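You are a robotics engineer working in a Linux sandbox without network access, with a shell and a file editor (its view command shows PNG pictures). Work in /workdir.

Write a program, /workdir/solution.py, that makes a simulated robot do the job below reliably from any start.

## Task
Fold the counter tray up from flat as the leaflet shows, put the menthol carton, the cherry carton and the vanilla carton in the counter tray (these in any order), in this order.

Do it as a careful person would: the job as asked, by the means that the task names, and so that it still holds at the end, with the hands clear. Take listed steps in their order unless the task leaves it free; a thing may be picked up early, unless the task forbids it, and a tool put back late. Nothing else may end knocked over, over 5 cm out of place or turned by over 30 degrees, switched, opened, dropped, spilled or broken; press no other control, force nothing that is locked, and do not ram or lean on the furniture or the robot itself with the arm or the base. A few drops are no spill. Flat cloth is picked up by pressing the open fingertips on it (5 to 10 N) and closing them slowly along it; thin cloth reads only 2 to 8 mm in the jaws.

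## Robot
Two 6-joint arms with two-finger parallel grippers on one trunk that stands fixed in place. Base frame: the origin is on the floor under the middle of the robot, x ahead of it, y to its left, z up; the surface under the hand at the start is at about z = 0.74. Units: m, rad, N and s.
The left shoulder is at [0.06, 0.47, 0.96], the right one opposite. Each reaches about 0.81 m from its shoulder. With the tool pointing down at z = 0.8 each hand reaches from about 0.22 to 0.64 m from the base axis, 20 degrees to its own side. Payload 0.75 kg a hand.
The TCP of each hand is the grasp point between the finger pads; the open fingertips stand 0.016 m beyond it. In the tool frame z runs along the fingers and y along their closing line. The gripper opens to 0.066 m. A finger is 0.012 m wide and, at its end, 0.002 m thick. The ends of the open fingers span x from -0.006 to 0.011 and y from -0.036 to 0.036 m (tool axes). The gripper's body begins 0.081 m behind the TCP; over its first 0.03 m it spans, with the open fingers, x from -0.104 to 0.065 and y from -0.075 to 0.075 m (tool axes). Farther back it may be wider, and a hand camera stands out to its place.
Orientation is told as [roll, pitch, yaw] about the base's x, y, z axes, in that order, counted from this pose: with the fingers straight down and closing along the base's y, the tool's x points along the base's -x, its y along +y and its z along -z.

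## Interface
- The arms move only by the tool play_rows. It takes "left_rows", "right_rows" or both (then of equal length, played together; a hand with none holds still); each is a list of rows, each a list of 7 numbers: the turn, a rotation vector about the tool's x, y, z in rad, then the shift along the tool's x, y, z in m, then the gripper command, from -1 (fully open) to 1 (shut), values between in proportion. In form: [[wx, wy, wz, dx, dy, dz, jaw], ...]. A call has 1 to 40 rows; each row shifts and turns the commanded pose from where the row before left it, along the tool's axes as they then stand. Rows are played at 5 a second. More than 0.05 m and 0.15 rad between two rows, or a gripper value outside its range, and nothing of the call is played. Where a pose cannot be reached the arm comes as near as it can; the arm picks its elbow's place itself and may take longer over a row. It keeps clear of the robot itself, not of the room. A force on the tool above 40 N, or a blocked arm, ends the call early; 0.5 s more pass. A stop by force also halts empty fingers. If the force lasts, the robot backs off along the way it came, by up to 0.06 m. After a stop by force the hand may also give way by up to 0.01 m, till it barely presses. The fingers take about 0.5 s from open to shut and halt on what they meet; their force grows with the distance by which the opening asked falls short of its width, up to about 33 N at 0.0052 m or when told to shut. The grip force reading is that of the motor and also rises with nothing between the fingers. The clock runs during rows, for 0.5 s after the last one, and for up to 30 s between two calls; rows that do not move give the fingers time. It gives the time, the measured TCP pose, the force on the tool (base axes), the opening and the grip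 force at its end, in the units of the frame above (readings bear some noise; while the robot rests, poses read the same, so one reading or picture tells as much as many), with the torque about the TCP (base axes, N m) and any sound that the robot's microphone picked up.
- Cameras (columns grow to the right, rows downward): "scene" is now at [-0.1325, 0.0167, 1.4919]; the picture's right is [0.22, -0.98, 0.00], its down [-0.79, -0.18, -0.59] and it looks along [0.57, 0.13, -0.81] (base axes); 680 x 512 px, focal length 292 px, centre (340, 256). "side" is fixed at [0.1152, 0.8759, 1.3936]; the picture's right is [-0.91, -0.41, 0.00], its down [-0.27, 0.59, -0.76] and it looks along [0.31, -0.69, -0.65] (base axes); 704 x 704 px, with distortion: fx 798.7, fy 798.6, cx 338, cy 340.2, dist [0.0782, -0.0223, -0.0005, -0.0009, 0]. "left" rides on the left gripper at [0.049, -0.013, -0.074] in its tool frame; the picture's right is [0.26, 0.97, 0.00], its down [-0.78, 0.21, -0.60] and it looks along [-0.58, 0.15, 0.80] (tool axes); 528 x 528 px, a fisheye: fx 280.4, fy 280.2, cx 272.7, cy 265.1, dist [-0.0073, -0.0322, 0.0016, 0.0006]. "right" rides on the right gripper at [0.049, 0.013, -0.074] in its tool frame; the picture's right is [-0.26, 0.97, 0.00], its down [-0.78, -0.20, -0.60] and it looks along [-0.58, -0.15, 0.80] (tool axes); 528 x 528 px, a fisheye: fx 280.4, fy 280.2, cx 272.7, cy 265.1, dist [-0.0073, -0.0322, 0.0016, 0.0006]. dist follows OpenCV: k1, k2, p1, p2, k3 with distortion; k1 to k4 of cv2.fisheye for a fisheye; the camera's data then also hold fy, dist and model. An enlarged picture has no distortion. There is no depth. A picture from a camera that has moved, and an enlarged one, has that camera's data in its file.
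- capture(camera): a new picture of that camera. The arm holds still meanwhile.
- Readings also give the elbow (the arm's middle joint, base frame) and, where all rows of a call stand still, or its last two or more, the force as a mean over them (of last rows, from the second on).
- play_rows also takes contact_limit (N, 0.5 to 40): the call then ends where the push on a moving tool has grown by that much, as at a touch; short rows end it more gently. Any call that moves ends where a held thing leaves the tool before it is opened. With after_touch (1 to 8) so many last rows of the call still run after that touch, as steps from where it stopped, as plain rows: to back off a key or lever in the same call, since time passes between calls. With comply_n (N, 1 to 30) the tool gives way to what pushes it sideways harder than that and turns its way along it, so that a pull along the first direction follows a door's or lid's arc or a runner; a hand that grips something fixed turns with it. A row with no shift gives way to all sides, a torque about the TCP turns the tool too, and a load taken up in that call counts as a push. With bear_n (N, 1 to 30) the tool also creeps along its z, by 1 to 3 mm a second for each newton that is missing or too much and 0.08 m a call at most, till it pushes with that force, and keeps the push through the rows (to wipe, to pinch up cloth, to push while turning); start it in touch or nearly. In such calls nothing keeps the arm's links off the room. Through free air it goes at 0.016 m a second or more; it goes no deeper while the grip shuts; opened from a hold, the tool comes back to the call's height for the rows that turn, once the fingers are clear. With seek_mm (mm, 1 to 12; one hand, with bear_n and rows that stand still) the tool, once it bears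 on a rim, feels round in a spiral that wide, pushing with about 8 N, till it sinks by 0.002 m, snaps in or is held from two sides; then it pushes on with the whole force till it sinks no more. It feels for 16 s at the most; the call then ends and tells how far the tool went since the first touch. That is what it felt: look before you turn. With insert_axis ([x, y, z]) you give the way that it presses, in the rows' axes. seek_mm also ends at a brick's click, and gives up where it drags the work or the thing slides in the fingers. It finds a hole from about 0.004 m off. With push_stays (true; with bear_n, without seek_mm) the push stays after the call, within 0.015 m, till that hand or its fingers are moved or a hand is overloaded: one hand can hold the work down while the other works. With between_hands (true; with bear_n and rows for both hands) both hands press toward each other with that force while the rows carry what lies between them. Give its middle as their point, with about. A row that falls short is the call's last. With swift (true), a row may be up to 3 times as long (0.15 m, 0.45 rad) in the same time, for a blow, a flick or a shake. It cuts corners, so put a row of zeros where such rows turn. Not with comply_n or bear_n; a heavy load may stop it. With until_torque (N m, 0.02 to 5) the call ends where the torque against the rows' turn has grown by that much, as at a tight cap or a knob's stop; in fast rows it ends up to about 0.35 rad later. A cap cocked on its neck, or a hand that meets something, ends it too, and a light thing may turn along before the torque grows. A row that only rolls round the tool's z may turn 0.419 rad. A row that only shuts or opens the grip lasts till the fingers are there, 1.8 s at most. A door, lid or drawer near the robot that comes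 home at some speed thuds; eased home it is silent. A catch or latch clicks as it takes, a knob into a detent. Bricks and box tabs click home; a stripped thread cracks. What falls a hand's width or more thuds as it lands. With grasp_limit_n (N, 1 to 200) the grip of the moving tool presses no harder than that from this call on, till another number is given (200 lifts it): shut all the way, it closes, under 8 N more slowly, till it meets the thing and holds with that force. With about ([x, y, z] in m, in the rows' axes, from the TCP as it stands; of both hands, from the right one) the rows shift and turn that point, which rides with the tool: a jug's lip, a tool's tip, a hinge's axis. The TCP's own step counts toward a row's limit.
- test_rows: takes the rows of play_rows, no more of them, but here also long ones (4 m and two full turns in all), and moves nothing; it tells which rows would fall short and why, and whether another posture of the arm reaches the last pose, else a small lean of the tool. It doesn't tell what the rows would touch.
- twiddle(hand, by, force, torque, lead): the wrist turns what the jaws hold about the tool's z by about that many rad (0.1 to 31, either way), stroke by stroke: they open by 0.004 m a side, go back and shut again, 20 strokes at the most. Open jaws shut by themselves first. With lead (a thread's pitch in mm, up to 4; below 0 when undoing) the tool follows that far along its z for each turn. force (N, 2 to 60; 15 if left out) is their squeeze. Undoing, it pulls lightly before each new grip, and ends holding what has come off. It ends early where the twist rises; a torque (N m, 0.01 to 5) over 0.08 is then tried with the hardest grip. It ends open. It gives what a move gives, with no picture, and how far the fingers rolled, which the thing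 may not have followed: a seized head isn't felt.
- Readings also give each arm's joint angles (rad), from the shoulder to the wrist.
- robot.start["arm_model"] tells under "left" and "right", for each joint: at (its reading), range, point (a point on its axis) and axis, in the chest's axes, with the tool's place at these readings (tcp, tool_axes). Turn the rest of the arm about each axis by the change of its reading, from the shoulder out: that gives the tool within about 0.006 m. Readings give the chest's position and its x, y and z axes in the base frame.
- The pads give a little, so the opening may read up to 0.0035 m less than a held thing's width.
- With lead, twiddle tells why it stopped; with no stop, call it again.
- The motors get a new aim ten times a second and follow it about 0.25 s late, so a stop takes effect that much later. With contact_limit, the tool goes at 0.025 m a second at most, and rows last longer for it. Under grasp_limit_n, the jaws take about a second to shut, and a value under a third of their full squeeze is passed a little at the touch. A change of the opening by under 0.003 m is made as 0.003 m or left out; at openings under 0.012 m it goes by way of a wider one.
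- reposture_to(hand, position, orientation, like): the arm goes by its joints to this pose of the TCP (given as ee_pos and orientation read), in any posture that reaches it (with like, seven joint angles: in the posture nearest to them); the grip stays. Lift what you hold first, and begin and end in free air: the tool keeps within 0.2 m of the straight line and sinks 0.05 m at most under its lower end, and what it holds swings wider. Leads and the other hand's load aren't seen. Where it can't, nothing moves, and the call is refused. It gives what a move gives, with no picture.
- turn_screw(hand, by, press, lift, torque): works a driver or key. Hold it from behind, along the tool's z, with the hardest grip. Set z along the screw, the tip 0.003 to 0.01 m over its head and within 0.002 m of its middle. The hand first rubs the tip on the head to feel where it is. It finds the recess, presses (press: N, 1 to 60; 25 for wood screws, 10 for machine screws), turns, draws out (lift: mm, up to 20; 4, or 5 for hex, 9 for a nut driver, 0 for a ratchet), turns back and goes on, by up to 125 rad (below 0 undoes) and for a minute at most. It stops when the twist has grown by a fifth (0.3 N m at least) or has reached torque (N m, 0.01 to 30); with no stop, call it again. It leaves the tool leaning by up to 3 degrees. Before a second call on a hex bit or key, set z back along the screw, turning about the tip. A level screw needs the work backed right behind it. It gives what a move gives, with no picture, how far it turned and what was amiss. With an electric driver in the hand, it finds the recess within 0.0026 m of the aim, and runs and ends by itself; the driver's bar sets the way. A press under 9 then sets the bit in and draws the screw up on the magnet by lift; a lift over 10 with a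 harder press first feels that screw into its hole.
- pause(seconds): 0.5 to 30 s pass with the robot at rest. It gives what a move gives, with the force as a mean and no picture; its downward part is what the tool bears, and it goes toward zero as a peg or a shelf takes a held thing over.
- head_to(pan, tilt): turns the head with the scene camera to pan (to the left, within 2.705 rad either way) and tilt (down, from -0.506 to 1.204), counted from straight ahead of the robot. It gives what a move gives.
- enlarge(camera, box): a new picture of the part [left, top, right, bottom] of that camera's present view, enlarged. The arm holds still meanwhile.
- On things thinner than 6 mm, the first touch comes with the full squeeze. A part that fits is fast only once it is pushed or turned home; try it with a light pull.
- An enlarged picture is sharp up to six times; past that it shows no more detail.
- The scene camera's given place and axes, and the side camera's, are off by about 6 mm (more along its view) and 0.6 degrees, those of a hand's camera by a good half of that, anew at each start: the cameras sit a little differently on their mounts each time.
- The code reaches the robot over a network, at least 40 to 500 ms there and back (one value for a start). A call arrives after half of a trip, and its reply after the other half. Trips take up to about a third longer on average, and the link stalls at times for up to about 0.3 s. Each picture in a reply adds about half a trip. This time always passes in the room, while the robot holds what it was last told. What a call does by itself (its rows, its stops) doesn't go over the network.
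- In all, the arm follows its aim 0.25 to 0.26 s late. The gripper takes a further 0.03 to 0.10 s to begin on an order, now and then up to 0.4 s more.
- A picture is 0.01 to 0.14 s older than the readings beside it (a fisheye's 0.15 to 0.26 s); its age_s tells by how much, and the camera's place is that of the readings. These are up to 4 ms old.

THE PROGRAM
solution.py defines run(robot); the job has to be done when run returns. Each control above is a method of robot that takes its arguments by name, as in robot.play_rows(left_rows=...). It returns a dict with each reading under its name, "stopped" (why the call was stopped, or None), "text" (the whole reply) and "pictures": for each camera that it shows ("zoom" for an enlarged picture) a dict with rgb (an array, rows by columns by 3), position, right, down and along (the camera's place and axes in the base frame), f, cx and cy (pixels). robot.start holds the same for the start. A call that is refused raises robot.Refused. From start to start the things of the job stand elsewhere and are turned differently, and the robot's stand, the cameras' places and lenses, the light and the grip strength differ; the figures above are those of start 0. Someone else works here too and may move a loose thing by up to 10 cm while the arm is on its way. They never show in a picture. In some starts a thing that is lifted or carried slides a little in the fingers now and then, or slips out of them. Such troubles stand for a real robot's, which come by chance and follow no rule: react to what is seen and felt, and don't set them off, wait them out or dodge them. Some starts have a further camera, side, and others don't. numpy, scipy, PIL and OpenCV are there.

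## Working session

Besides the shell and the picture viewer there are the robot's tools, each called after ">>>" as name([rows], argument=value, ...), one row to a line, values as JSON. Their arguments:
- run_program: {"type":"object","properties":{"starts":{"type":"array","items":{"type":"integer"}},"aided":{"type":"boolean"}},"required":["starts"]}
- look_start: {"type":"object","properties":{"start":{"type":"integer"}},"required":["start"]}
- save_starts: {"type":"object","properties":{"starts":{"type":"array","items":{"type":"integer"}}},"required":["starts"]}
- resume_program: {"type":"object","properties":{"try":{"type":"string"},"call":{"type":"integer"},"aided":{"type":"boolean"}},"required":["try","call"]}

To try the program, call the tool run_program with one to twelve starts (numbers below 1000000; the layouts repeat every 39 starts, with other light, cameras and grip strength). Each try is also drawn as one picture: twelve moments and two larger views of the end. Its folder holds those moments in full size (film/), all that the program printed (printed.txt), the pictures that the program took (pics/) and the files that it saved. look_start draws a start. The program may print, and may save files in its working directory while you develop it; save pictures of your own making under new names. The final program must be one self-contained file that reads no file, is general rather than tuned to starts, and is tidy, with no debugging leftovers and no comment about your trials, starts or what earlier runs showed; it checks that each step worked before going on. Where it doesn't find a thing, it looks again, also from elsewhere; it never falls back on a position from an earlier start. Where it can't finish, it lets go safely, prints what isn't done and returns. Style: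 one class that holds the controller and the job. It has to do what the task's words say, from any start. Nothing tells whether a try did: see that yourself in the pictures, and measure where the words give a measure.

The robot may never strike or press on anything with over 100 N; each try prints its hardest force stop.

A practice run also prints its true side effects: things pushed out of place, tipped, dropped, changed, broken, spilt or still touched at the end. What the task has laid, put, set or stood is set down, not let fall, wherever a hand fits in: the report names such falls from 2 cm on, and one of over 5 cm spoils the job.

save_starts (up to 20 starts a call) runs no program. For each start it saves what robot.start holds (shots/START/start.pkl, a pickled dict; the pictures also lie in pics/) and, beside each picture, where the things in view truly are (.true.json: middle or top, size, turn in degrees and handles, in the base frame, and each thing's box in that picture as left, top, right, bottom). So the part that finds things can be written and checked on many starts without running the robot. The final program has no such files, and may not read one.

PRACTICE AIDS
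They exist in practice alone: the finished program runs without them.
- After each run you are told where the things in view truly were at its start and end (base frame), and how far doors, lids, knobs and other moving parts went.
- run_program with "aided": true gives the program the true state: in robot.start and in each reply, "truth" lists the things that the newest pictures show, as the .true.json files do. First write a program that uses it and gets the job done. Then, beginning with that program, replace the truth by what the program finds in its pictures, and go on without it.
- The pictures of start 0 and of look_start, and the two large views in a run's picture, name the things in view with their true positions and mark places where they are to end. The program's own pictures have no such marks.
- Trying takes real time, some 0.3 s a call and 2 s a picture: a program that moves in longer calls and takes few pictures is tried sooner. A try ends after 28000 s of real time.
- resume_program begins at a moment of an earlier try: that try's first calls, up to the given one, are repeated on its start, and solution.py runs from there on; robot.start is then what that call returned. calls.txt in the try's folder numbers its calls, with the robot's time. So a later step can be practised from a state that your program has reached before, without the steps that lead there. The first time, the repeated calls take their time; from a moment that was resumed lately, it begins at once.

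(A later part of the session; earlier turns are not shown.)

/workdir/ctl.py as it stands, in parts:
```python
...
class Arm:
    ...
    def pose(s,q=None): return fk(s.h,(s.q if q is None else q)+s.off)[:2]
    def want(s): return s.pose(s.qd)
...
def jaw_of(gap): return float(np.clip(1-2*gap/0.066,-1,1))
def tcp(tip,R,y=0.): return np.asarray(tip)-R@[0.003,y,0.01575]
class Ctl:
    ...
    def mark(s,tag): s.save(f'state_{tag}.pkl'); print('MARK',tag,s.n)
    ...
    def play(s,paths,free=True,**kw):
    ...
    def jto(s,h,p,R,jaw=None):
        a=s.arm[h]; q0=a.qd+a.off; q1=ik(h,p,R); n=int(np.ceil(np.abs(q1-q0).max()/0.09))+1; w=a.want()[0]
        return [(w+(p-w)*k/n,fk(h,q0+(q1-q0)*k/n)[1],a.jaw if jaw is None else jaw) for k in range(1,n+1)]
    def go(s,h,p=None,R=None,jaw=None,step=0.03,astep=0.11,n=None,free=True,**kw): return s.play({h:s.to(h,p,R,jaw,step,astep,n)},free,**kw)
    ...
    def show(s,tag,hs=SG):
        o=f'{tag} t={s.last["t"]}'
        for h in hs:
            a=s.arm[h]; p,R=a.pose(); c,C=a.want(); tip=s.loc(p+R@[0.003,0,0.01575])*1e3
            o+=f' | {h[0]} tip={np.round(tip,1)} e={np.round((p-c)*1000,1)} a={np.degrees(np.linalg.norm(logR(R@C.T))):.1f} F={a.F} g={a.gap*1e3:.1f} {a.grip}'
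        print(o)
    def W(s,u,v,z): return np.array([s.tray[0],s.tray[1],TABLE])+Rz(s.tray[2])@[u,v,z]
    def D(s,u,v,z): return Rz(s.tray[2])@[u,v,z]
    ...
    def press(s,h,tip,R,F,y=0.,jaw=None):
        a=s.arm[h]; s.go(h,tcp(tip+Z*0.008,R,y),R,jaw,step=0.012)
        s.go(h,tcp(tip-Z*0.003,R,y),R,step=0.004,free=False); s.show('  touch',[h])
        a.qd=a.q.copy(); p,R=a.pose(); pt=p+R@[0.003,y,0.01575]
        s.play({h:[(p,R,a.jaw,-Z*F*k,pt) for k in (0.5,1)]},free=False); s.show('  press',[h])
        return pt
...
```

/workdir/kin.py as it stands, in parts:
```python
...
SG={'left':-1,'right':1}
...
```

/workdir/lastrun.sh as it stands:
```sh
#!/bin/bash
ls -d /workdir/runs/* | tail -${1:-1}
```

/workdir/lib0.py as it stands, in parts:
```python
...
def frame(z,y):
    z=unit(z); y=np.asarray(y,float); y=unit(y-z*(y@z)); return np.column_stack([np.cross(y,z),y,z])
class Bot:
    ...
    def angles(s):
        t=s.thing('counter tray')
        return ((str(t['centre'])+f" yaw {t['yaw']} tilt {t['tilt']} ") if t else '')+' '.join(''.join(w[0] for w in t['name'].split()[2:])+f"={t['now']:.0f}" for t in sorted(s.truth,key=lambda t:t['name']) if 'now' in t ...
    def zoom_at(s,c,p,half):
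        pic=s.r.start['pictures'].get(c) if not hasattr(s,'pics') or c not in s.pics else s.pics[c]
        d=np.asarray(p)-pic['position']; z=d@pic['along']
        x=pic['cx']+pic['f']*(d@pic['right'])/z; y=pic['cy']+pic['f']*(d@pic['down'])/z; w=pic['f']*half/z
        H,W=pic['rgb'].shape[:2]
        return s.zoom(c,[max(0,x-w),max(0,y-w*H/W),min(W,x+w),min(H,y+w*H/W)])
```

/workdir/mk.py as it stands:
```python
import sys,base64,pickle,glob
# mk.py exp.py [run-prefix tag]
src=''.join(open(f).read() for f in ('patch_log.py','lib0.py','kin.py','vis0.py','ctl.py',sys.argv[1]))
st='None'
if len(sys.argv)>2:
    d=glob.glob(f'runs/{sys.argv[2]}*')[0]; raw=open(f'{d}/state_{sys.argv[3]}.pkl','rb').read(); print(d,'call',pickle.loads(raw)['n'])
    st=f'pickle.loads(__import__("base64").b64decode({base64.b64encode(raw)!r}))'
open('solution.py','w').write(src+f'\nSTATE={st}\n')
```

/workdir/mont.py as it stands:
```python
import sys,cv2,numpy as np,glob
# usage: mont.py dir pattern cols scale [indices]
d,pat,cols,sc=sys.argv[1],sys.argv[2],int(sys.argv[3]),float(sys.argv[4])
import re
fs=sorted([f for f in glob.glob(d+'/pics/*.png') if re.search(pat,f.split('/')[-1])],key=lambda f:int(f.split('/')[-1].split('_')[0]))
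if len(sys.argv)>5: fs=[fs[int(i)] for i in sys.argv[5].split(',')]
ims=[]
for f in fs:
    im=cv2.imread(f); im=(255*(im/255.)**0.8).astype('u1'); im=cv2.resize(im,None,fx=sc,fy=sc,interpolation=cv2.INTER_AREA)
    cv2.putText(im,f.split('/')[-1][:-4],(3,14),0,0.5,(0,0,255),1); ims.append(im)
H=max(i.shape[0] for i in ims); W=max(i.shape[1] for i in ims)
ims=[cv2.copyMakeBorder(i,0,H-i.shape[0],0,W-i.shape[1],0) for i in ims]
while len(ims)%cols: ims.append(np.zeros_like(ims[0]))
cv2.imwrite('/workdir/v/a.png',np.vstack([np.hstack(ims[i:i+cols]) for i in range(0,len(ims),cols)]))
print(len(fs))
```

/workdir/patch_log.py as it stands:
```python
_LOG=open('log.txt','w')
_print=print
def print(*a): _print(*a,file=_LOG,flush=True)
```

```bash
cd /workdir && D=$(./lastrun.sh); echo $D; cat $D/log.txt | cut -c1-200; python3 mont.py $D 'zoom' 4 0.5
```

```text
/workdir/runs/020_start33
  touch t=27.8 | r tip=[-69.8  86.3   4.3] e=[-0.4  0.2  5.6] a=0.4 F=[-5.2 -7.3 16.1] g=65.6 0.1
  press t=28.9 | r tip=[-69.8  86.    4.3] e=[ 0.3 -0.  -0. ] a=0.3 F=[ 4.9  7.4 29.2] g=65.9 0.0
closed t=34.8 | r tip=[-69.9  84.3   4.2] e=[ 2.  -0.3 -0.1] a=0.6 F=[ 6.3  7.2 29. ] g=59.7 13.6
      [0.383, 0.015, 0.742] yaw 88.0 tilt 0 bw=0 fw=-0 lbe=0 lfe=0 liw=-0 low=0 lwt=-0 rbe=0 rfe=-0 row=0 rwt=-0
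arc -8 t=36.5 | r tip=[-70.2  83.7   9.7] e=[ 0.2 -0.5 -0.1] a=0.4 F=[-6.5 -7.6 23.2] g=59.1 13.0
      [0.383, 0.015, 0.741] yaw 88.0 tilt 0 bw=12 fw=-0 lbe=0 lfe=0 liw=-0 low=0 lwt=-0 rbe=0 rfe=-0 row=0 rwt=-0
arc -14 t=38.7 | r tip=[-70.1  82.9  12.6] e=[ 0.4 -0.3 -0.2] a=0.5 F=[-7.  -9.4 23.6] g=58.6 13.5
      [0.383, 0.015, 0.741] yaw 88.0 tilt 0 bw=19 fw=-0 lbe=0 lfe=0 liw=-0 low=0 lwt=-0 rbe=0 rfe=-0 row=0 rwt=-0
arc -20 t=40.6 | r tip=[-70.4  82.7  15.8] e=[-0.2 -0.6 -0.1] a=0.3 F=[-10.7 -10.8  25.1] g=56.7 11.3
      [0.383, 0.015, 0.741] yaw 88.0 tilt 0 bw=25 fw=-0 lbe=0 lfe=0 liw=-0 low=0 lwt=-0 rbe=0 rfe=-0 row=0 rwt=-0
arc -26 t=42.3 | r tip=[-70.1  84.8  17.3] e=[-3.5 -0.2 -1.4] a=0.5 F=[-11.2  -9.8  23.4] g=49.1 13.9
      [0.384, 0.015, 0.741] yaw 88.0 tilt 0 bw=28 fw=-0 lbe=0 lfe=0 liw=-0 low=0 lwt=-0 rbe=0 rfe=-0 row=0 rwt=-0
arc -32 t=44.0 | r tip=[-70.1  83.2  19.7] e=[-3.4 -0.2 -1.8] a=0.5 F=[-12.6 -12.7  25.4] g=49.1 13.5
      [0.384, 0.015, 0.741] yaw 88.0 tilt 0 bw=34 fw=-0 lbe=0 lfe=0 liw=-0 low=0 lwt=-0 rbe=0 rfe=-0 row=0 rwt=-0
arc -38 t=45.8 | r tip=[-69.9  81.   22. ] e=[-3.1  0.1 -2. ] a=0.6 F=[-13.5 -11.8  24.7] g=49.1 13.5
      [0.385, 0.015, 0.741] yaw 88.0 tilt 0 bw=40 fw=-0 lbe=0 lfe=0 liw=-0 low=0 lwt=-0 rbe=0 rfe=-0 row=0 rwt=-0
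   >> stopped in row 2 (right hand): the force on the tool passed its limit at 40 N (the readings are from after the stop); the commanded pose is now the measured one
up t=46.9 | r tip=[-68.9  83.2  24.4] e=[0. 0. 0.] a=0.0 F=[ 6.6  6.7 -2.6] g=57.5 0.1
      [0.385, 0.016, 0.743] yaw 88.0 tilt 1 bw=15 fw=-0 lbe=0 lfe=0 liw=-0 low=0 lwt=-0 rbe=-0 rfe=-0 row=0 rwt=-0
MARK p1 35
8
```

```bash
cd /workdir && cat > e14.py <<'EOF'
def look(b,tag,hs=SG,at=(0,0,0.02),half=0.2):
    b.show(tag,hs); b.zoom_at('side',b.W(*at),half); print('     ',b.angles())
def lean(b,du,dv,y):
    """body leans toward +u by du and +v by dv degrees"""
    return frame(-b.D(np.tan(np.radians(du)),np.tan(np.radians(dv)),1),b.D(*y))
def job(b):
    b.tray=b.tray+np.array([0.002,0.002,0]); h='right'; a=b.arm[h]
    b.go(h,a.want()[0]+Z*0.07,jaw=-1,step=0.015,grasp_limit_n=200); look(b,'up')
    g=0.04; jw=jaw_of(g); u=-0.05
    R=lean(b,-15,20,(0,1,0)); sy=1
    b.play({h:b.jto(h,tcp(b.W(u,0.128,0.08),R,sy*g/2),R,jw)})
    Rh=lean(b,25,-5,(1,0,0)); b.play({'left':b.jto('left',tcp(b.W(-0.02,-0.04,0.1),Rh),Rh,0.98)}); b.press('left',b.W(-0.02,-0.04,0.003),Rh,20)
    b.go(h,tcp(b.W(u,0.128,0.007),R,sy*g/2),step=0.012); look(b,'beside')
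    b.go(h,tcp(b.W(u,0.110,0.008),R,sy*g/2),step=0.005); look(b,'under'); b.mark('under')
    def arc(a0,a1,r=0.044): b.play({h:[(tcp(b.W(u,0.0614+r*np.cos(x)+0.0015*np.sin(x),0.003+r*np.sin(x)),R,sy*g/2),R,jw) for x in np.radians(np.linspace(a0,a1,int(abs(a1-a0)/6)+2)[1:])]},free=False)
    p=5
    for x in (20,30,45,8,45,60,15,60,80,90,25):
        arc(p,x); p=x; look(b,f'push {x}')
    b.mark('w90')
EOF
python3 mk.py e14.py 020 p1
```

```text
runs/020_start33 call 35
```

>>> resume_program(try="020_start33", call=35, aided=true)

```text
start 33: the program ran to its end; ended at 86 s after 33 calls; force stops 1, the hardest at 40 N; side effects: ct tray front is still touched; picture: runs/021_start33/film.png
truly, at the start (base frame, m): counter tray middle [0.383, 0.014, 0.741], turned 88.0 degrees; menthol carton middle [0.546, 0.413, 0.762], turned -117.0 degrees; counter tray inside top [0.379, 0.014, 0.743], turned 88.0 degrees; cherry carton middle [0.604, -0.29, 0.762], turned 134.0 degrees; vanilla carton middle [0.396, -0.309, 0.762], turned -142.0 degrees; counter tray right wall top middle [0.388, 0.186, 0.741], turned to 0.0 degrees (shut 90.0, open 0.0); counter tray right outer wall middle [0.387, 0.156, 0.741], turned to 0.0 degrees (shut 90.0, open 0.0); counter tray right inner wall middle [0.389, 0.216, 0.741], turned to 0.0 degrees (shut 90.0, open 0.0); counter tray right back ear middle [0.3, 0.156, 0.741], turned to 0.0 degrees (shut 90.0, open 0.0); counter tray right front ear middle [0.474, 0.151, 0.741], turned to 0.0 degrees (shut 90.0, open 0.0); counter tray back wall middle [0.295, 0.016, 0.741], turned to 0.0 degrees (shut 90.0, open 0.0); counter tray front wall middle [0.472, 0.012, 0.741], turned to 0.0 degrees (shut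 90.0, open 0.0); counter tray left inner wall middle [0.378, -0.188, 0.741], turned to 0.0 degrees (shut 90.0, open 0.0); counter tray left wall top middle [0.379, -0.158, 0.741], turned to 0.0 degrees (shut 90.0, open 0.0); counter tray left outer wall middle [0.38, -0.129, 0.741], turned to 0.0 degrees (shut 90.0, open 0.0); counter tray left back ear middle [0.293, -0.123, 0.741], turned to 0.0 degrees (shut 90.0, open 0.0)
truly, at the end (base frame, m): counter tray middle [0.322, 0.035, 0.742], turned 84.0 degrees; menthol carton middle [0.546, 0.413, 0.762], turned -117.0 degrees; counter tray inside top [0.318, 0.035, 0.743], turned 84.0 degrees; cherry carton middle [0.604, -0.29, 0.762], turned 134.0 degrees; vanilla carton middle [0.396, -0.309, 0.762], turned -142.0 degrees; counter tray front wall middle [0.41, 0.025, 0.741], turned to -0.1 degrees (shut 90.0, open 0.0); counter tray left outer wall middle [0.307, -0.107, 0.741], turned to 0.0 degrees (shut 90.0, open 0.0); counter tray left back ear middle [0.222, -0.094, 0.749], turned to 0.9 degrees (shut 90.0, open 0.0); counter tray left wall top middle [0.304, -0.136, 0.742], turned to 0.0 degrees (shut 90.0, open 0.0); counter tray back wall middle [0.236, 0.044, 0.749], turned to 15.5 degrees (shut 90.0, open 0.0); counter tray left front ear middle [0.393, -0.113, 0.742], turned to 0.4 degrees (shut 90.0, open 0.0); counter tray left inner wall middle [0.3, -0.166, 0.742], turned to 0.0 degrees (shut 90.0, open 0.0); counter tray right front ear middle [0.424, 0.164, 0.742], turned to 1.3 degrees (shut 90.0, open 0.0); counter tray right outer wall middle [0.338, 0.177, 0.742], turned to 0.3 degrees (shut 90.0, open 0.0); counter tray right wall top middle [0.341, 0.206, 0.742], turned to 0.2 degrees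 (shut 90.0, open 0.0); counter tray right back ear middle [0.252, 0.183, 0.748], turned to -0.1 degrees (shut 90.0, open 0.0)
truly, parts that move: counter tray right wall top turns from 90 (shut) to 0 (open) degrees: 0 at the start, -0.1 to 0.2 on the way, 0.2 at the end; counter tray right outer wall turns from 90 (shut) to 0 (open) degrees: 0 at the start, 0 to 0.4 on the way, 0.3 at the end; counter tray right inner wall turns from 90 (shut) to 0 (open) degrees: 0 at the start, 0 to 0 on the way, 0 at the end; counter tray right back ear turns from 90 (shut) to 0 (open) degrees: 0 at the start, -0.1 to 0 on the way, -0.1 at the end; counter tray right front ear turns from 90 (shut) to 0 (open) degrees: 0 at the start, -0.1 to 1.3 on the way, 1.3 at the end; counter tray back wall turns from 90 (shut) to 0 (open) degrees: 0 at the start, 0 to 39.9 on the way, 15.5 at the end; counter tray front wall turns from 90 (shut) to 0 (open) degrees: 0 at the start, -0.2 to 0.8 on the way, -0.1 at the end; counter tray left inner wall turns from 90 (shut) to 0 (open) degrees: 0 at the start, 0 to 0 on the way, 0 at the end
```

```bash
cd /workdir && D=$(./lastrun.sh); echo $D; cat $D/log.txt | cut -c1-200; python3 mont.py $D 'zoom' 5 0.5
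```

```text
/workdir/runs/021_start33
up t=48.8 | l tip=[ 437.9 -104.1  192.8] e=[ 0.8  1.6 -1.5] a=0.0 F=[ 4.1 -0.5  0.8] g=65.9 0.0 | r tip=[-68.7  83.4 103.6] e=[1.6 2.  9.4] a=1.5 F=[-1.9 -1.1 -5.6] g=65.9 0.2
      [0.389, 0.019, 0.827] yaw 89.0 tilt 5 bw=15 fw=-0 lbe=0 lfe=0 liw=-0 low=1 lwt=-0 rbe=-0 rfe=-0 row=0 rwt=-0
  touch t=59.1 | l tip=[-23.6 -40.5   5.4] e=[ 0.4 -3.5  5.3] a=0.7 F=[-7.4  8.2  7.5] g=0.0 18.1
  press t=60.2 | l tip=[-23.9 -40.6   5. ] e=[ 0.1 -0.3 -0.4] a=0.1 F=[ 3.4 -2.7 16.3] g=0.0 18.1
beside t=62.2 | l tip=[-23.9 -40.6   4.9] e=[ 0.  -0.3 -0.4] a=0.4 F=[ 6.5 -6.9 15.7] g=0.0 17.8 | r tip=[-50.  101.3  22.7] e=[7.6 1.4 9.2] a=1.4 F=[ 1.2 -7.4  9.1] g=40.0 0.0
      [0.323, 0.035, 0.742] yaw 84.0 tilt 0 bw=16 fw=-0 lbe=1 lfe=0 liw=0 low=0 lwt=0 rbe=-0 rfe=1 row=0 rwt=0
under t=63.9 | l tip=[-23.9 -40.7   4.9] e=[ 0.1 -0.3 -0.4] a=0.5 F=[ 6.  -5.9 15.2] g=0.0 17.5 | r tip=[-50.2  93.3  14.8] e=[-2.2  1.5  0.4] a=0.1 F=[-5.2 -7.5  5.9] g=40.2 0.1
      [0.323, 0.035, 0.742] yaw 84.0 tilt 0 bw=16 fw=-0 lbe=1 lfe=0 liw=0 low=0 lwt=0 rbe=-0 rfe=1 row=0 rwt=0
MARK under 46
push 20 t=65.4 | l tip=[-23.9 -40.6   4.9] e=[ 0.  -0.3 -0.4] a=0.5 F=[ 5.4 -5.2 16. ] g=0.0 18.3 | r tip=[-53.4  82.9  23.6] e=[ 1.5 -1.7 -0.9] a=0.2 F=[-0.4 -2.2 -6. ] g=40.0 0.1
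      [0.323, 0.035, 0.742] yaw 84.0 tilt 0 bw=16 fw=-0 lbe=1 lfe=0 liw=0 low=0 lwt=0 rbe=-0 rfe=1 row=0 rwt=0
push 30 t=66.9 | l tip=[-23.9 -40.6   4.9] e=[ 0.  -0.3 -0.4] a=0.5 F=[ 4.9 -5.2 16.1] g=0.0 17.3 | r tip=[-54.1  80.2  30.4] e=[ 1.1 -2.4 -1.1] a=0.3 F=[-0.8 -1.4 -5.4] g=40.0 0.1
      [0.323, 0.035, 0.742] yaw 84.0 tilt 0 bw=16 fw=-0 lbe=1 lfe=0 liw=0 low=0 lwt=0 rbe=-0 rfe=1 row=0 rwt=0
push 45 t=68.4 | l tip=[-23.8 -40.6   4.9] e=[ 0.  -0.2 -0.4] a=0.5 F=[ 4.5 -5.6 15.7] g=0.0 17.3 | r tip=[-53.5  73.9  39.3] e=[ 0.7 -1.8 -1.2] a=0.2 F=[-1.7 -1.8 -5.8] g=40.0 0.0
      [0.323, 0.035, 0.742] yaw 84.0 tilt 0 bw=16 fw=-0 lbe=1 lfe=0 liw=0 low=0 lwt=0 rbe=-0 rfe=1 row=0 rwt=0
push 8 t=70.7 | l tip=[-23.8 -40.6   4.9] e=[ 0.  -0.2 -0.4] a=0.5 F=[ 3.5 -4.6 14.9] g=0.0 17.9 | r tip=[-52.7  84.   14.8] e=[ 2.3 -1.  -0.8] a=0.4 F=[ 0.6 -0.3  4.5] g=40.0 0.1
      [0.323, 0.035, 0.742] yaw 84.0 tilt 0 bw=16 fw=-0 lbe=1 lfe=0 liw=0 low=0 lwt=0 rbe=-0 rfe=1 row=0 rwt=0
push 45 t=73.0 | l tip=[-23.8 -40.5   4.9] e=[-0.1 -0.2 -0.4] a=0.5 F=[ 4.6 -3.5 15.3] g=0.0 17.9 | r tip=[-54.2  72.9  39. ] e=[ 1.8 -2.4 -1.5] a=0.5 F=[-0.5 -0.4 -6. ] g=40.0 0.0
      [0.323, 0.035, 0.742] yaw 84.0 tilt 0 bw=16 fw=-0 lbe=1 lfe=0 liw=0 low=0 lwt=0 rbe=-0 rfe=1 row=0 rwt=0
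push 60 t=74.5 | l tip=[-23.8 -40.5   5. ] e=[-0.1 -0.2 -0.3] a=0.5 F=[ 2.8 -3.8 15. ] g=0.0 17.5 | r tip=[-53.5  64.6  46.2] e=[ 1.3 -1.8 -1.3] a=0.4 F=[-1.1 -1.6 -5.6] g=40.0 0.1
      [0.323, 0.035, 0.742] yaw 84.0 tilt 0 bw=16 fw=-0 lbe=1 lfe=0 liw=0 low=0 lwt=0 rbe=-0 rfe=1 row=0 rwt=0
push 15 t=77.0 | l tip=[-23.8 -40.5   5. ] e=[-0.1 -0.2 -0.3] a=0.5 F=[ 3.2 -3.5 15.8] g=0.0 17.6 | r tip=[-53.5  83.7  19. ] e=[ 1.7 -1.9 -1.8] a=0.3 F=[1.4 2.7 3.9] g=40.0 0.0
      [0.323, 0.035, 0.742] yaw 84.0 tilt 0 bw=16 fw=-0 lbe=1 lfe=0 liw=0 low=0 lwt=0 rbe=-0 rfe=1 row=0 rwt=0
push 60 t=79.5 | l tip=[-23.7 -40.5   5. ] e=[-0.1 -0.1 -0.3] a=0.5 F=[ 2.6 -3.6 15.7] g=0.0 17.7 | r tip=[-53.   64.9  46.5] e=[ 0.9 -1.3 -1. ] a=0.3 F=[-0.7 -2.2 -6. ] g=40.0 0.1
      [0.322, 0.035, 0.742] yaw 84.0 tilt 0 bw=16 fw=-0 lbe=1 lfe=0 liw=0 low=0 lwt=0 rbe=-0 rfe=1 row=0 rwt=0
push 80 t=81.2 | l tip=[-23.7 -40.5   5. ] e=[-0.1 -0.1 -0.3] a=0.5 F=[ 2.7 -3.  14.6] g=0.0 18.5 | r tip=[-54.   50.5  50.9] e=[ 1.2 -2.2 -1.8] a=0.5 F=[-4.9 -9.1  2.7] g=40.0 0.0
      [0.322, 0.035, 0.742] yaw 84.0 tilt 0 bw=16 fw=-0 lbe=1 lfe=0 liw=0 low=0 lwt=0 rbe=-0 rfe=1 row=0 rwt=0
push 90 t=82.5 | l tip=[-23.7 -40.5   5. ] e=[-0.1 -0.1 -0.3] a=0.5 F=[ 2.6 -2.5 14.4] g=0.0 18.0 | r tip=[-53.9  43.3  51.5] e=[ 0.8 -2.2 -1.9] a=0.3 F=[-5.2 -8.3  1.9] g=40.0 0.0
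      [0.322, 0.035, 0.742] yaw 84.0 tilt 0 bw=16 fw=-0 lbe=1 lfe=0 liw=0 low=0 lwt=0 rbe=-0 rfe=1 row=0 rwt=0
push 25 t=85.6 | l tip=[-23.7 -40.4   5. ] e=[-0.2 -0.1 -0.3] a=0.5 F=[ 2.4 -1.9 14.8] g=0.0 17.3 | r tip=[-53.   80.5  26.2] e=[ 2.5 -1.3 -1.8] a=0.4 F=[1.2 2.7 4.3] g=40.0 0.0
      [0.322, 0.035, 0.742] yaw 84.0 tilt 0 bw=16 fw=-0 lbe=1 lfe=0 liw=0 low=0 lwt=0 rbe=-0 rfe=1 row=0 rwt=0
MARK w90 68
15
```

View /workdir/v/a.png

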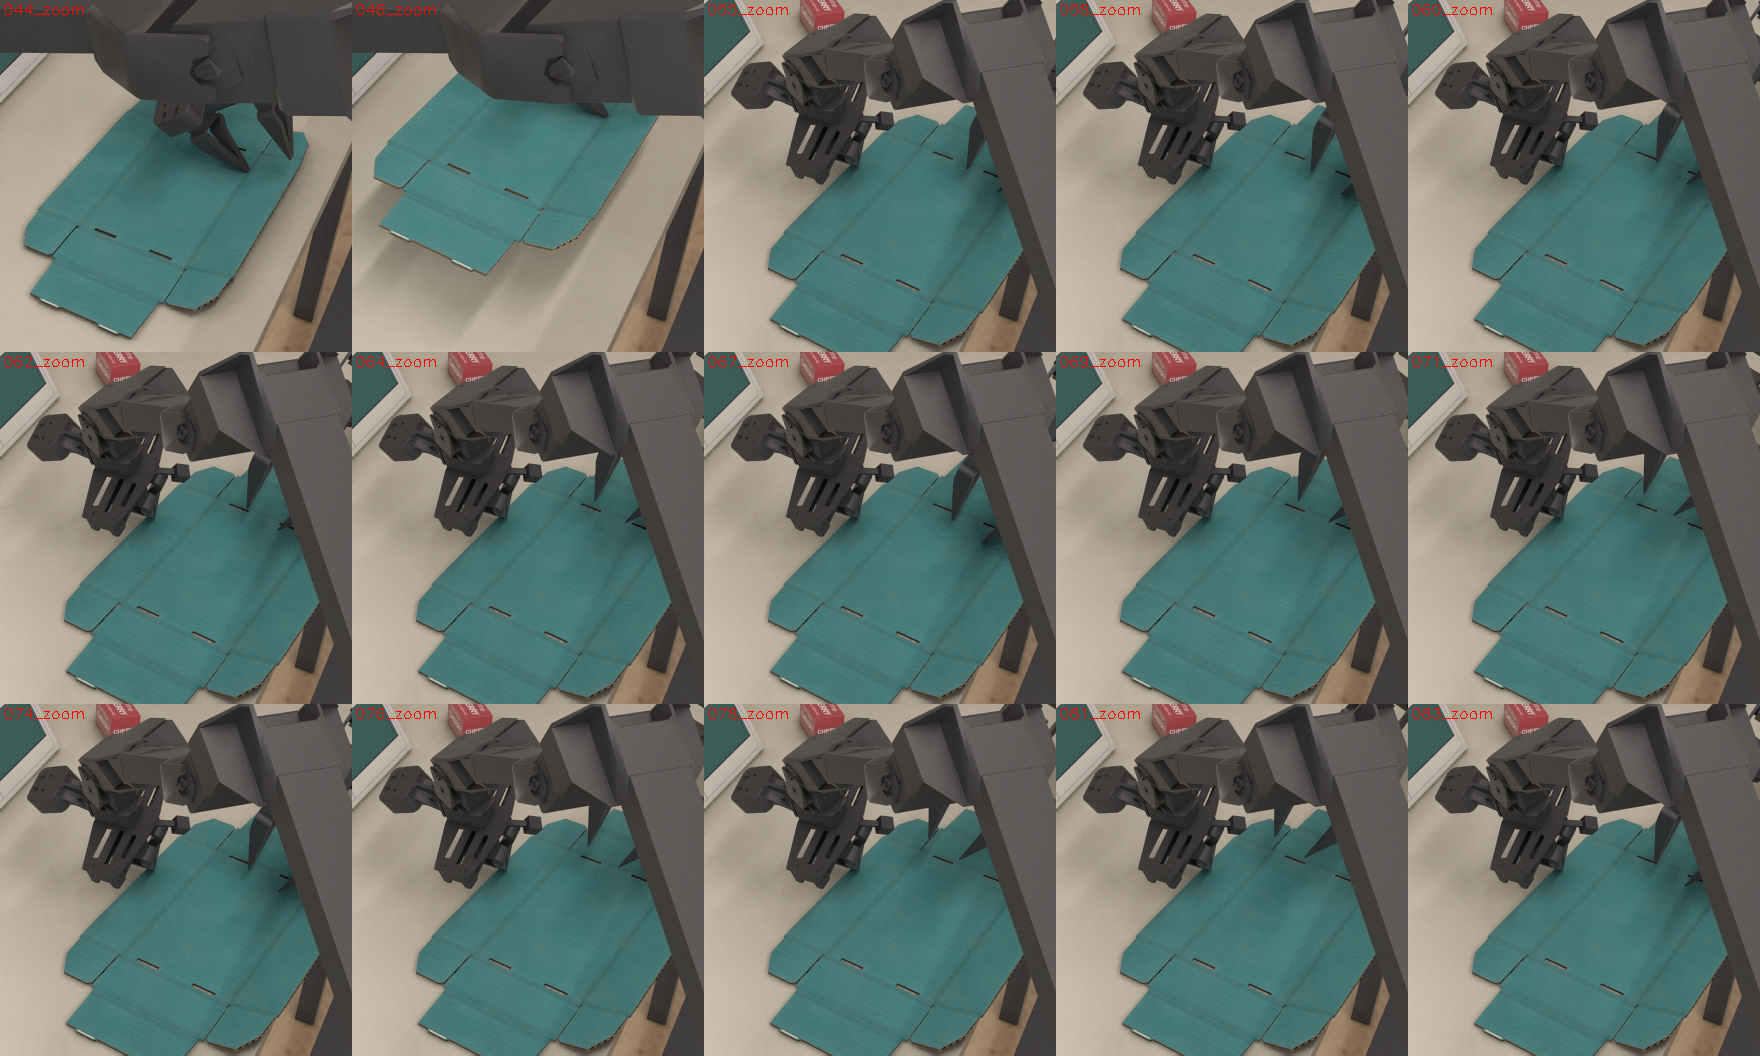

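```bash
cd /workdir
cat > e15.py <<'EOF'
def look(b,tag,hs=SG,at=(0,0.04,0.02),half=0.17):
    b.show(tag,hs); b.zoom_at('side',b.W(*at),half); print('     ',b.angles())
def lean(b,du,dv,y):
    """body leans toward +u by du and +v by dv degrees"""
    return frame(-b.D(np.tan(np.radians(du)),np.tan(np.radians(dv)),1),b.D(*y))
def job(b):
    h='right'; a=b.arm[h]
    g=0.05; jw=jaw_of(g); u=-0.04
    R=frame(-b.D(0,np.tan(np.radians(10)),1),b.D(0,1,0)); sy=1
    Rh=lean(b,25,-5,(1,0,0))
    b.play({h:b.jto(h,tcp(b.W(u,0.12,0.06),R,sy*g/2),R,jw),'left':b.jto('left',tcp(b.W(u+.01,-0.04,0.1),Rh),Rh,0.98)})
    b.press('left',b.W(u+.01,-0.04,0.003),Rh,30)
    pt=b.press(h,b.W(u,0.12,0),R,3,sy*g/2); look(b,'down'); b.mark('down')
    p,R=a.want(); b.play({h:[(p,R,1,-Z*3,pt)]*2},free=False,grasp_limit_n=12); look(b,'closed')
    p0,R=a.pose(); a.qd=a.q.copy(); L=0.0536
    def arc(a0,a1,N=10): b.play({h:[(p0+b.D(0,L*(np.cos(x)-1),L*np.sin(x)),R,1,b.D(0,-N*np.cos(x),-N*np.sin(x)),p0) for x in np.radians(np.linspace(a0,a1,int(abs(a1-a0)/3)+2)[1:])]},free=False)
    p=0
    for x in (6,12,20,30,40,50,60):
        arc(p,x); p=x; look(b,f'push {x}')
    b.mark('w60')
EOF
python3 mk.py e15.py 017 cal
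```

```text
runs/017_start33 call 14
```

>>> resume_program(try="017_start33", call=14, aided=true)

```text
start 33: the program ran to its end; ended at 49 s after 24 calls; force stops 1, the hardest at 40 N; side effects: none; picture: runs/022_start33/film.png
truly, at the start (base frame, m): counter tray middle [0.383, 0.014, 0.741], turned 88.0 degrees; menthol carton middle [0.546, 0.413, 0.762], turned -117.0 degrees; counter tray inside top [0.379, 0.014, 0.743], turned 88.0 degrees; cherry carton middle [0.604, -0.29, 0.762], turned 134.0 degrees; vanilla carton middle [0.396, -0.309, 0.762], turned -142.0 degrees; counter tray right wall top middle [0.388, 0.186, 0.741], turned to 0.0 degrees (shut 90.0, open 0.0); counter tray right outer wall middle [0.387, 0.156, 0.741], turned to 0.0 degrees (shut 90.0, open 0.0); counter tray right inner wall middle [0.389, 0.216, 0.741], turned to 0.0 degrees (shut 90.0, open 0.0); counter tray right back ear middle [0.3, 0.156, 0.741], turned to 0.0 degrees (shut 90.0, open 0.0); counter tray right front ear middle [0.474, 0.151, 0.741], turned to 0.0 degrees (shut 90.0, open 0.0); counter tray back wall middle [0.295, 0.016, 0.741], turned to 0.0 degrees (shut 90.0, open 0.0); counter tray front wall middle [0.472, 0.012, 0.741], turned to 0.0 degrees (shut 90.0, open 0.0); counter tray left inner wall middle [0.378, -0.188, 0.741], turned to 0.0 degrees (shut 90.0, open 0.0); counter tray left wall top middle [0.379, -0.158, 0.741], turned to 0.0 degrees (shut 90.0, open 0.0); counter tray left outer wall middle [0.38, -0.129, 0.741], turned to 0.0 degrees (shut 90.0, open 0.0); counter tray left back ear middle [0.293, -0.123, 0.741], turned to 0.0 degrees (shut 90.0, open 0.0)
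truly, at the end (base frame, m): counter tray middle [0.387, 0.016, 0.741], turned 89.0 degrees; menthol carton middle [0.546, 0.413, 0.762], turned -117.0 degrees; counter tray inside top [0.383, 0.016, 0.743], turned 89.0 degrees; cherry carton middle [0.604, -0.29, 0.762], turned 134.0 degrees; vanilla carton middle [0.396, -0.309, 0.762], turned -142.0 degrees; counter tray front wall middle [0.475, 0.014, 0.742], turned to 0.4 degrees (shut 90.0, open 0.0); counter tray back wall middle [0.299, 0.017, 0.742], turned to 0.1 degrees (shut 90.0, open 0.0); counter tray left back ear middle [0.298, -0.123, 0.742], turned to 0.1 degrees (shut 90.0, open 0.0); counter tray left front ear middle [0.471, -0.125, 0.742], turned to 0.2 degrees (shut 90.0, open 0.0); counter tray left outer wall middle [0.385, -0.127, 0.742], turned to 0.3 degrees (shut 90.0, open 0.0); counter tray left wall top middle [0.384, -0.157, 0.742], turned to -0.0 degrees (shut 90.0, open 0.0); counter tray right front ear middle [0.476, 0.154, 0.742], turned to 0.1 degrees (shut 90.0, open 0.0); counter tray right outer wall middle [0.389, 0.158, 0.742], turned to 0.2 degrees (shut 90.0, open 0.0); counter tray left inner wall middle [0.384, -0.186, 0.742], turned to -0.0 degrees (shut 90.0, open 0.0); counter tray right back ear middle [0.303, 0.156, 0.742], turned to 0.1 degrees (shut 90.0, open 0.0); counter tray right wall top middle [0.39, 0.188, 0.742], turned to -0.0 degrees (shut 90.0, open 0.0)
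truly, parts that move: counter tray right wall top turns from 90 (shut) to 0 (open) degrees: 0 at the start, 0 to 0 on the way, -0 at the end; counter tray right outer wall turns from 90 (shut) to 0 (open) degrees: 0 at the start, 0 to 0.2 on the way, 0.2 at the end; counter tray right inner wall turns from 90 (shut) to 0 (open) degrees: 0 at the start, 0 to 0 on the way, 0 at the end; counter tray right back ear turns from 90 (shut) to 0 (open) degrees: 0 at the start, 0 to 0.1 on the way, 0.1 at the end; counter tray right front ear turns from 90 (shut) to 0 (open) degrees: 0 at the start, 0 to 0.1 on the way, 0.1 at the end; counter tray back wall turns from 90 (shut) to 0 (open) degrees: 0 at the start, -0.1 to 3.9 on the way, 0.1 at the end; counter tray front wall turns from 90 (shut) to 0 (open) degrees: 0 at the start, 0 to 0.4 on the way, 0.4 at the end; counter tray left inner wall turns from 90 (shut) to 0 (open) degrees: 0 at the start, 0 to 0 on the way, -0 at the end
```

```bash
cd /workdir && D=$(./lastrun.sh); echo $D; cat $D/log.txt | cut -c1-200; python3 mont.py $D 'zoom' 5 0.45
```

```text
/workdir/runs/022_start33
  touch t=24.8 | l tip=[-32.4 -40.6   5.6] e=[ 0.4 -2.3  5.6] a=0.7 F=[-6.6  7.8  7.1] g=0.0 19.1
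  press t=25.9 | l tip=[-32.2 -40.3   4.9] e=[-0.2  0.2 -0.7] a=0.5 F=[ 12.2 -13.9  19.9] g=0.0 19.2
  touch t=28.8 | r tip=[-41.   95.8   8. ] e=[-0.4 -0.9  6.6] a=0.5 F=[-3.4 -4.1 18.6] g=50.2 0.2
  press t=29.9 | r tip=[-41.1  95.7   8. ] e=[ 0.  -0.1 -0. ] a=0.0 F=[-3.8 -5.6  8.6] g=50.2 0.2
down t=29.9 | l tip=[-32.  -40.3   4.9] e=[-0.3  0.4 -0.7] a=0.4 F=[ 10.3 -10.8  22.4] g=0.0 18.1 | r tip=[-41.1  95.7   8. ] e=[ 0.  -0.1 -0. ] a=0.0 F=[-3.8 -5.6  8.6] g=50.2 0.2
      [0.384, 0.013, 0.741] yaw 88.0 tilt 0 bw=-0 fw=0 lbe=0 lfe=0 liw=-0 low=0 lwt=-0 rbe=-0 rfe=0 row=0 rwt=-0
MARK down 22
closed t=36.0 | l tip=[-30.9 -40.8   4.7] e=[ 0.2  1.5 -0.9] a=0.4 F=[ 7.8 -7.7 22. ] g=0.0 18.5 | r tip=[-39.7 105.2   4.7] e=[-9.2  1.5 -3.2] a=0.9 F=[-6.8  1.  10.2] g=14.9 10.4
      [0.384, 0.014, 0.741] yaw 88.0 tilt 0 bw=-0 fw=0 lbe=0 lfe=0 liw=-0 low=0 lwt=-0 rbe=0 rfe=0 row=0 rwt=-0
push 6 t=38.0 | l tip=[-30.5 -41.6   4.8] e=[ 1.   1.9 -0.8] a=0.3 F=[ 8.1 -7.2 19.7] g=0.0 18.8 | r tip=[-39.9 106.2   7.7] e=[-1.1 -0.2 -2.6] a=1.0 F=[-11.5   4.9  -6.1] g=10.8 11.1
      [0.385, 0.014, 0.742] yaw 89.0 tilt 0 bw=4 fw=0 lbe=0 lfe=0 liw=-0 low=0 lwt=-0 rbe=0 rfe=0 row=0 rwt=-0
   >> stopped in row 3 (left hand): the force on the tool passed its limit at 40 N (the readings are from after the stop); the commanded pose is now the measured one
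push 12 t=40.4 | l tip=[-30.6 -42.5   7. ] e=[1.9 1.7 1.4] a=0.5 F=[-5.   6.3  1.1] g=0.0 0.0 | r tip=[-39.  103.7  16.6] e=[0. 0. 0.] a=0.0 F=[-0.8 -2.3  1.3] g=0.8 0.1
      [0.387, 0.016, 0.741] yaw 89.0 tilt 0 bw=0 fw=0 lbe=0 lfe=0 liw=-0 low=0 lwt=-0 rbe=0 rfe=0 row=0 rwt=-0
push 20 t=42.0 | l tip=[-30.6 -42.7   7. ] e=[2.1 1.7 1.5] a=0.6 F=[-7.   5.4  0.9] g=0.0 0.0 | r tip=[-43.7  85.8  26.5] e=[16.1 -4.3  3.4] a=1.8 F=[-2.3 -1.5 -5.8] g=0.8 0.0
      [0.387, 0.016, 0.741] yaw 89.0 tilt 0 bw=0 fw=0 lbe=0 lfe=0 liw=-0 low=0 lwt=-0 rbe=0 rfe=0 row=0 rwt=-0
push 30 t=43.7 | l tip=[-30.7 -42.8   7.2] e=[2.2 1.6 1.7] a=0.6 F=[-3.8  5.4  0.4] g=0.0 0.1 | r tip=[-44.6  83.4  33.2] e=[14.6 -5.1  1.7] a=1.7 F=[-1.5 -2.3 -4.7] g=0.8 0.2
      [0.387, 0.016, 0.741] yaw 89.0 tilt 0 bw=0 fw=0 lbe=0 lfe=0 liw=-0 low=0 lwt=-0 rbe=0 rfe=0 row=0 rwt=-0
push 40 t=45.4 | l tip=[-30.7 -43.    7.2] e=[2.4 1.6 1.7] a=0.6 F=[-4.2  3.7  0.1] g=0.0 0.0 | r tip=[-44.5  80.4  38.9] e=[12.3 -4.9 -0.3] a=1.5 F=[-1.  -1.6 -6. ] g=0.8 0.1
      [0.387, 0.016, 0.741] yaw 89.0 tilt 0 bw=0 fw=0 lbe=0 lfe=0 liw=-0 low=0 lwt=-0 rbe=0 rfe=0 row=0 rwt=-0
push 50 t=47.1 | l tip=[-30.4 -43.4   7.3] e=[2.8 1.9 1.8] a=0.6 F=[-4.3  2.7  0.9] g=0.0 0.0 | r tip=[-44.9  76.   43.9] e=[10.1 -5.3 -1.9] a=1.3 F=[-1.8 -1.6 -5.2] g=0.8 0.1
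      [0.387, 0.016, 0.741] yaw 89.0 tilt 0 bw=0 fw=0 lbe=0 lfe=0 liw=-0 low=0 lwt=-0 rbe=0 rfe=0 row=0 rwt=-0
push 60 t=48.8 | l tip=[-30.5 -43.5   7.3] e=[2.9 1.8 1.8] a=0.6 F=[-3.2  3.2  0.7] g=0.0 0.1 | r tip=[-44.7  71.3  48.4] e=[ 7.1 -5.  -2.7] a=0.8 F=[-2.1 -2.3 -4.6] g=0.8 0.1
      [0.387, 0.016, 0.741] yaw 89.0 tilt 0 bw=0 fw=0 lbe=0 lfe=0 liw=-0 low=0 lwt=-0 rbe=0 rfe=0 row=0 rwt=-0
MARK w60 38
9
```

View /workdir/v/a.png

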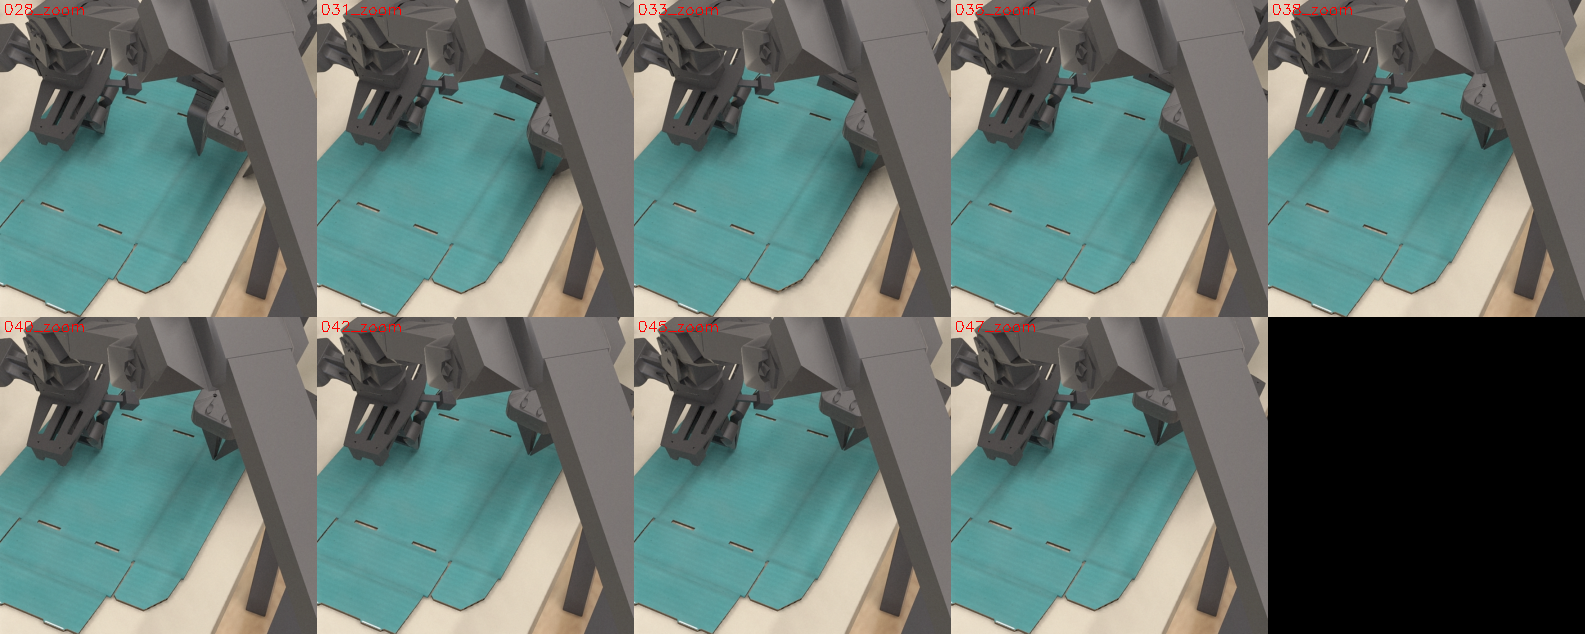

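```bash
cd /workdir && D=$(./lastrun.sh); ls $D $D/film; cat $D/calls.txt | tail -22
```

```text
/workdir/runs/022_start33:
calls.txt
film
film.png
log.txt
pics
printed.txt
solution.py
state_down.pkl
state_w60.pkl

/workdir/runs/022_start33/film:
00_17s.png
01_24s.png
02_24s.png
03_29s.png
04_29s.png
05_36s.png
06_36s.png
07_42s.png
08_42s.png
09_47s.png
10_47s.png
11_49s.png
17 24.8 s play_rows
18 25.9 s play_rows
19 27.6 s play_rows
20 28.8 s play_rows
21 29.9 s play_rows
22 30.0 s enlarge
23 36.0 s play_rows
24 36.1 s enlarge
25 38.0 s play_rows
26 38.1 s enlarge
27 40.4 s play_rows
28 40.6 s enlarge
29 42.0 s play_rows
30 42.1 s enlarge
31 43.7 s play_rows
32 43.8 s enlarge
33 45.4 s play_rows
34 45.5 s enlarge
35 47.1 s play_rows
36 47.2 s enlarge
37 48.8 s play_rows
38 48.9 s enlarge
```

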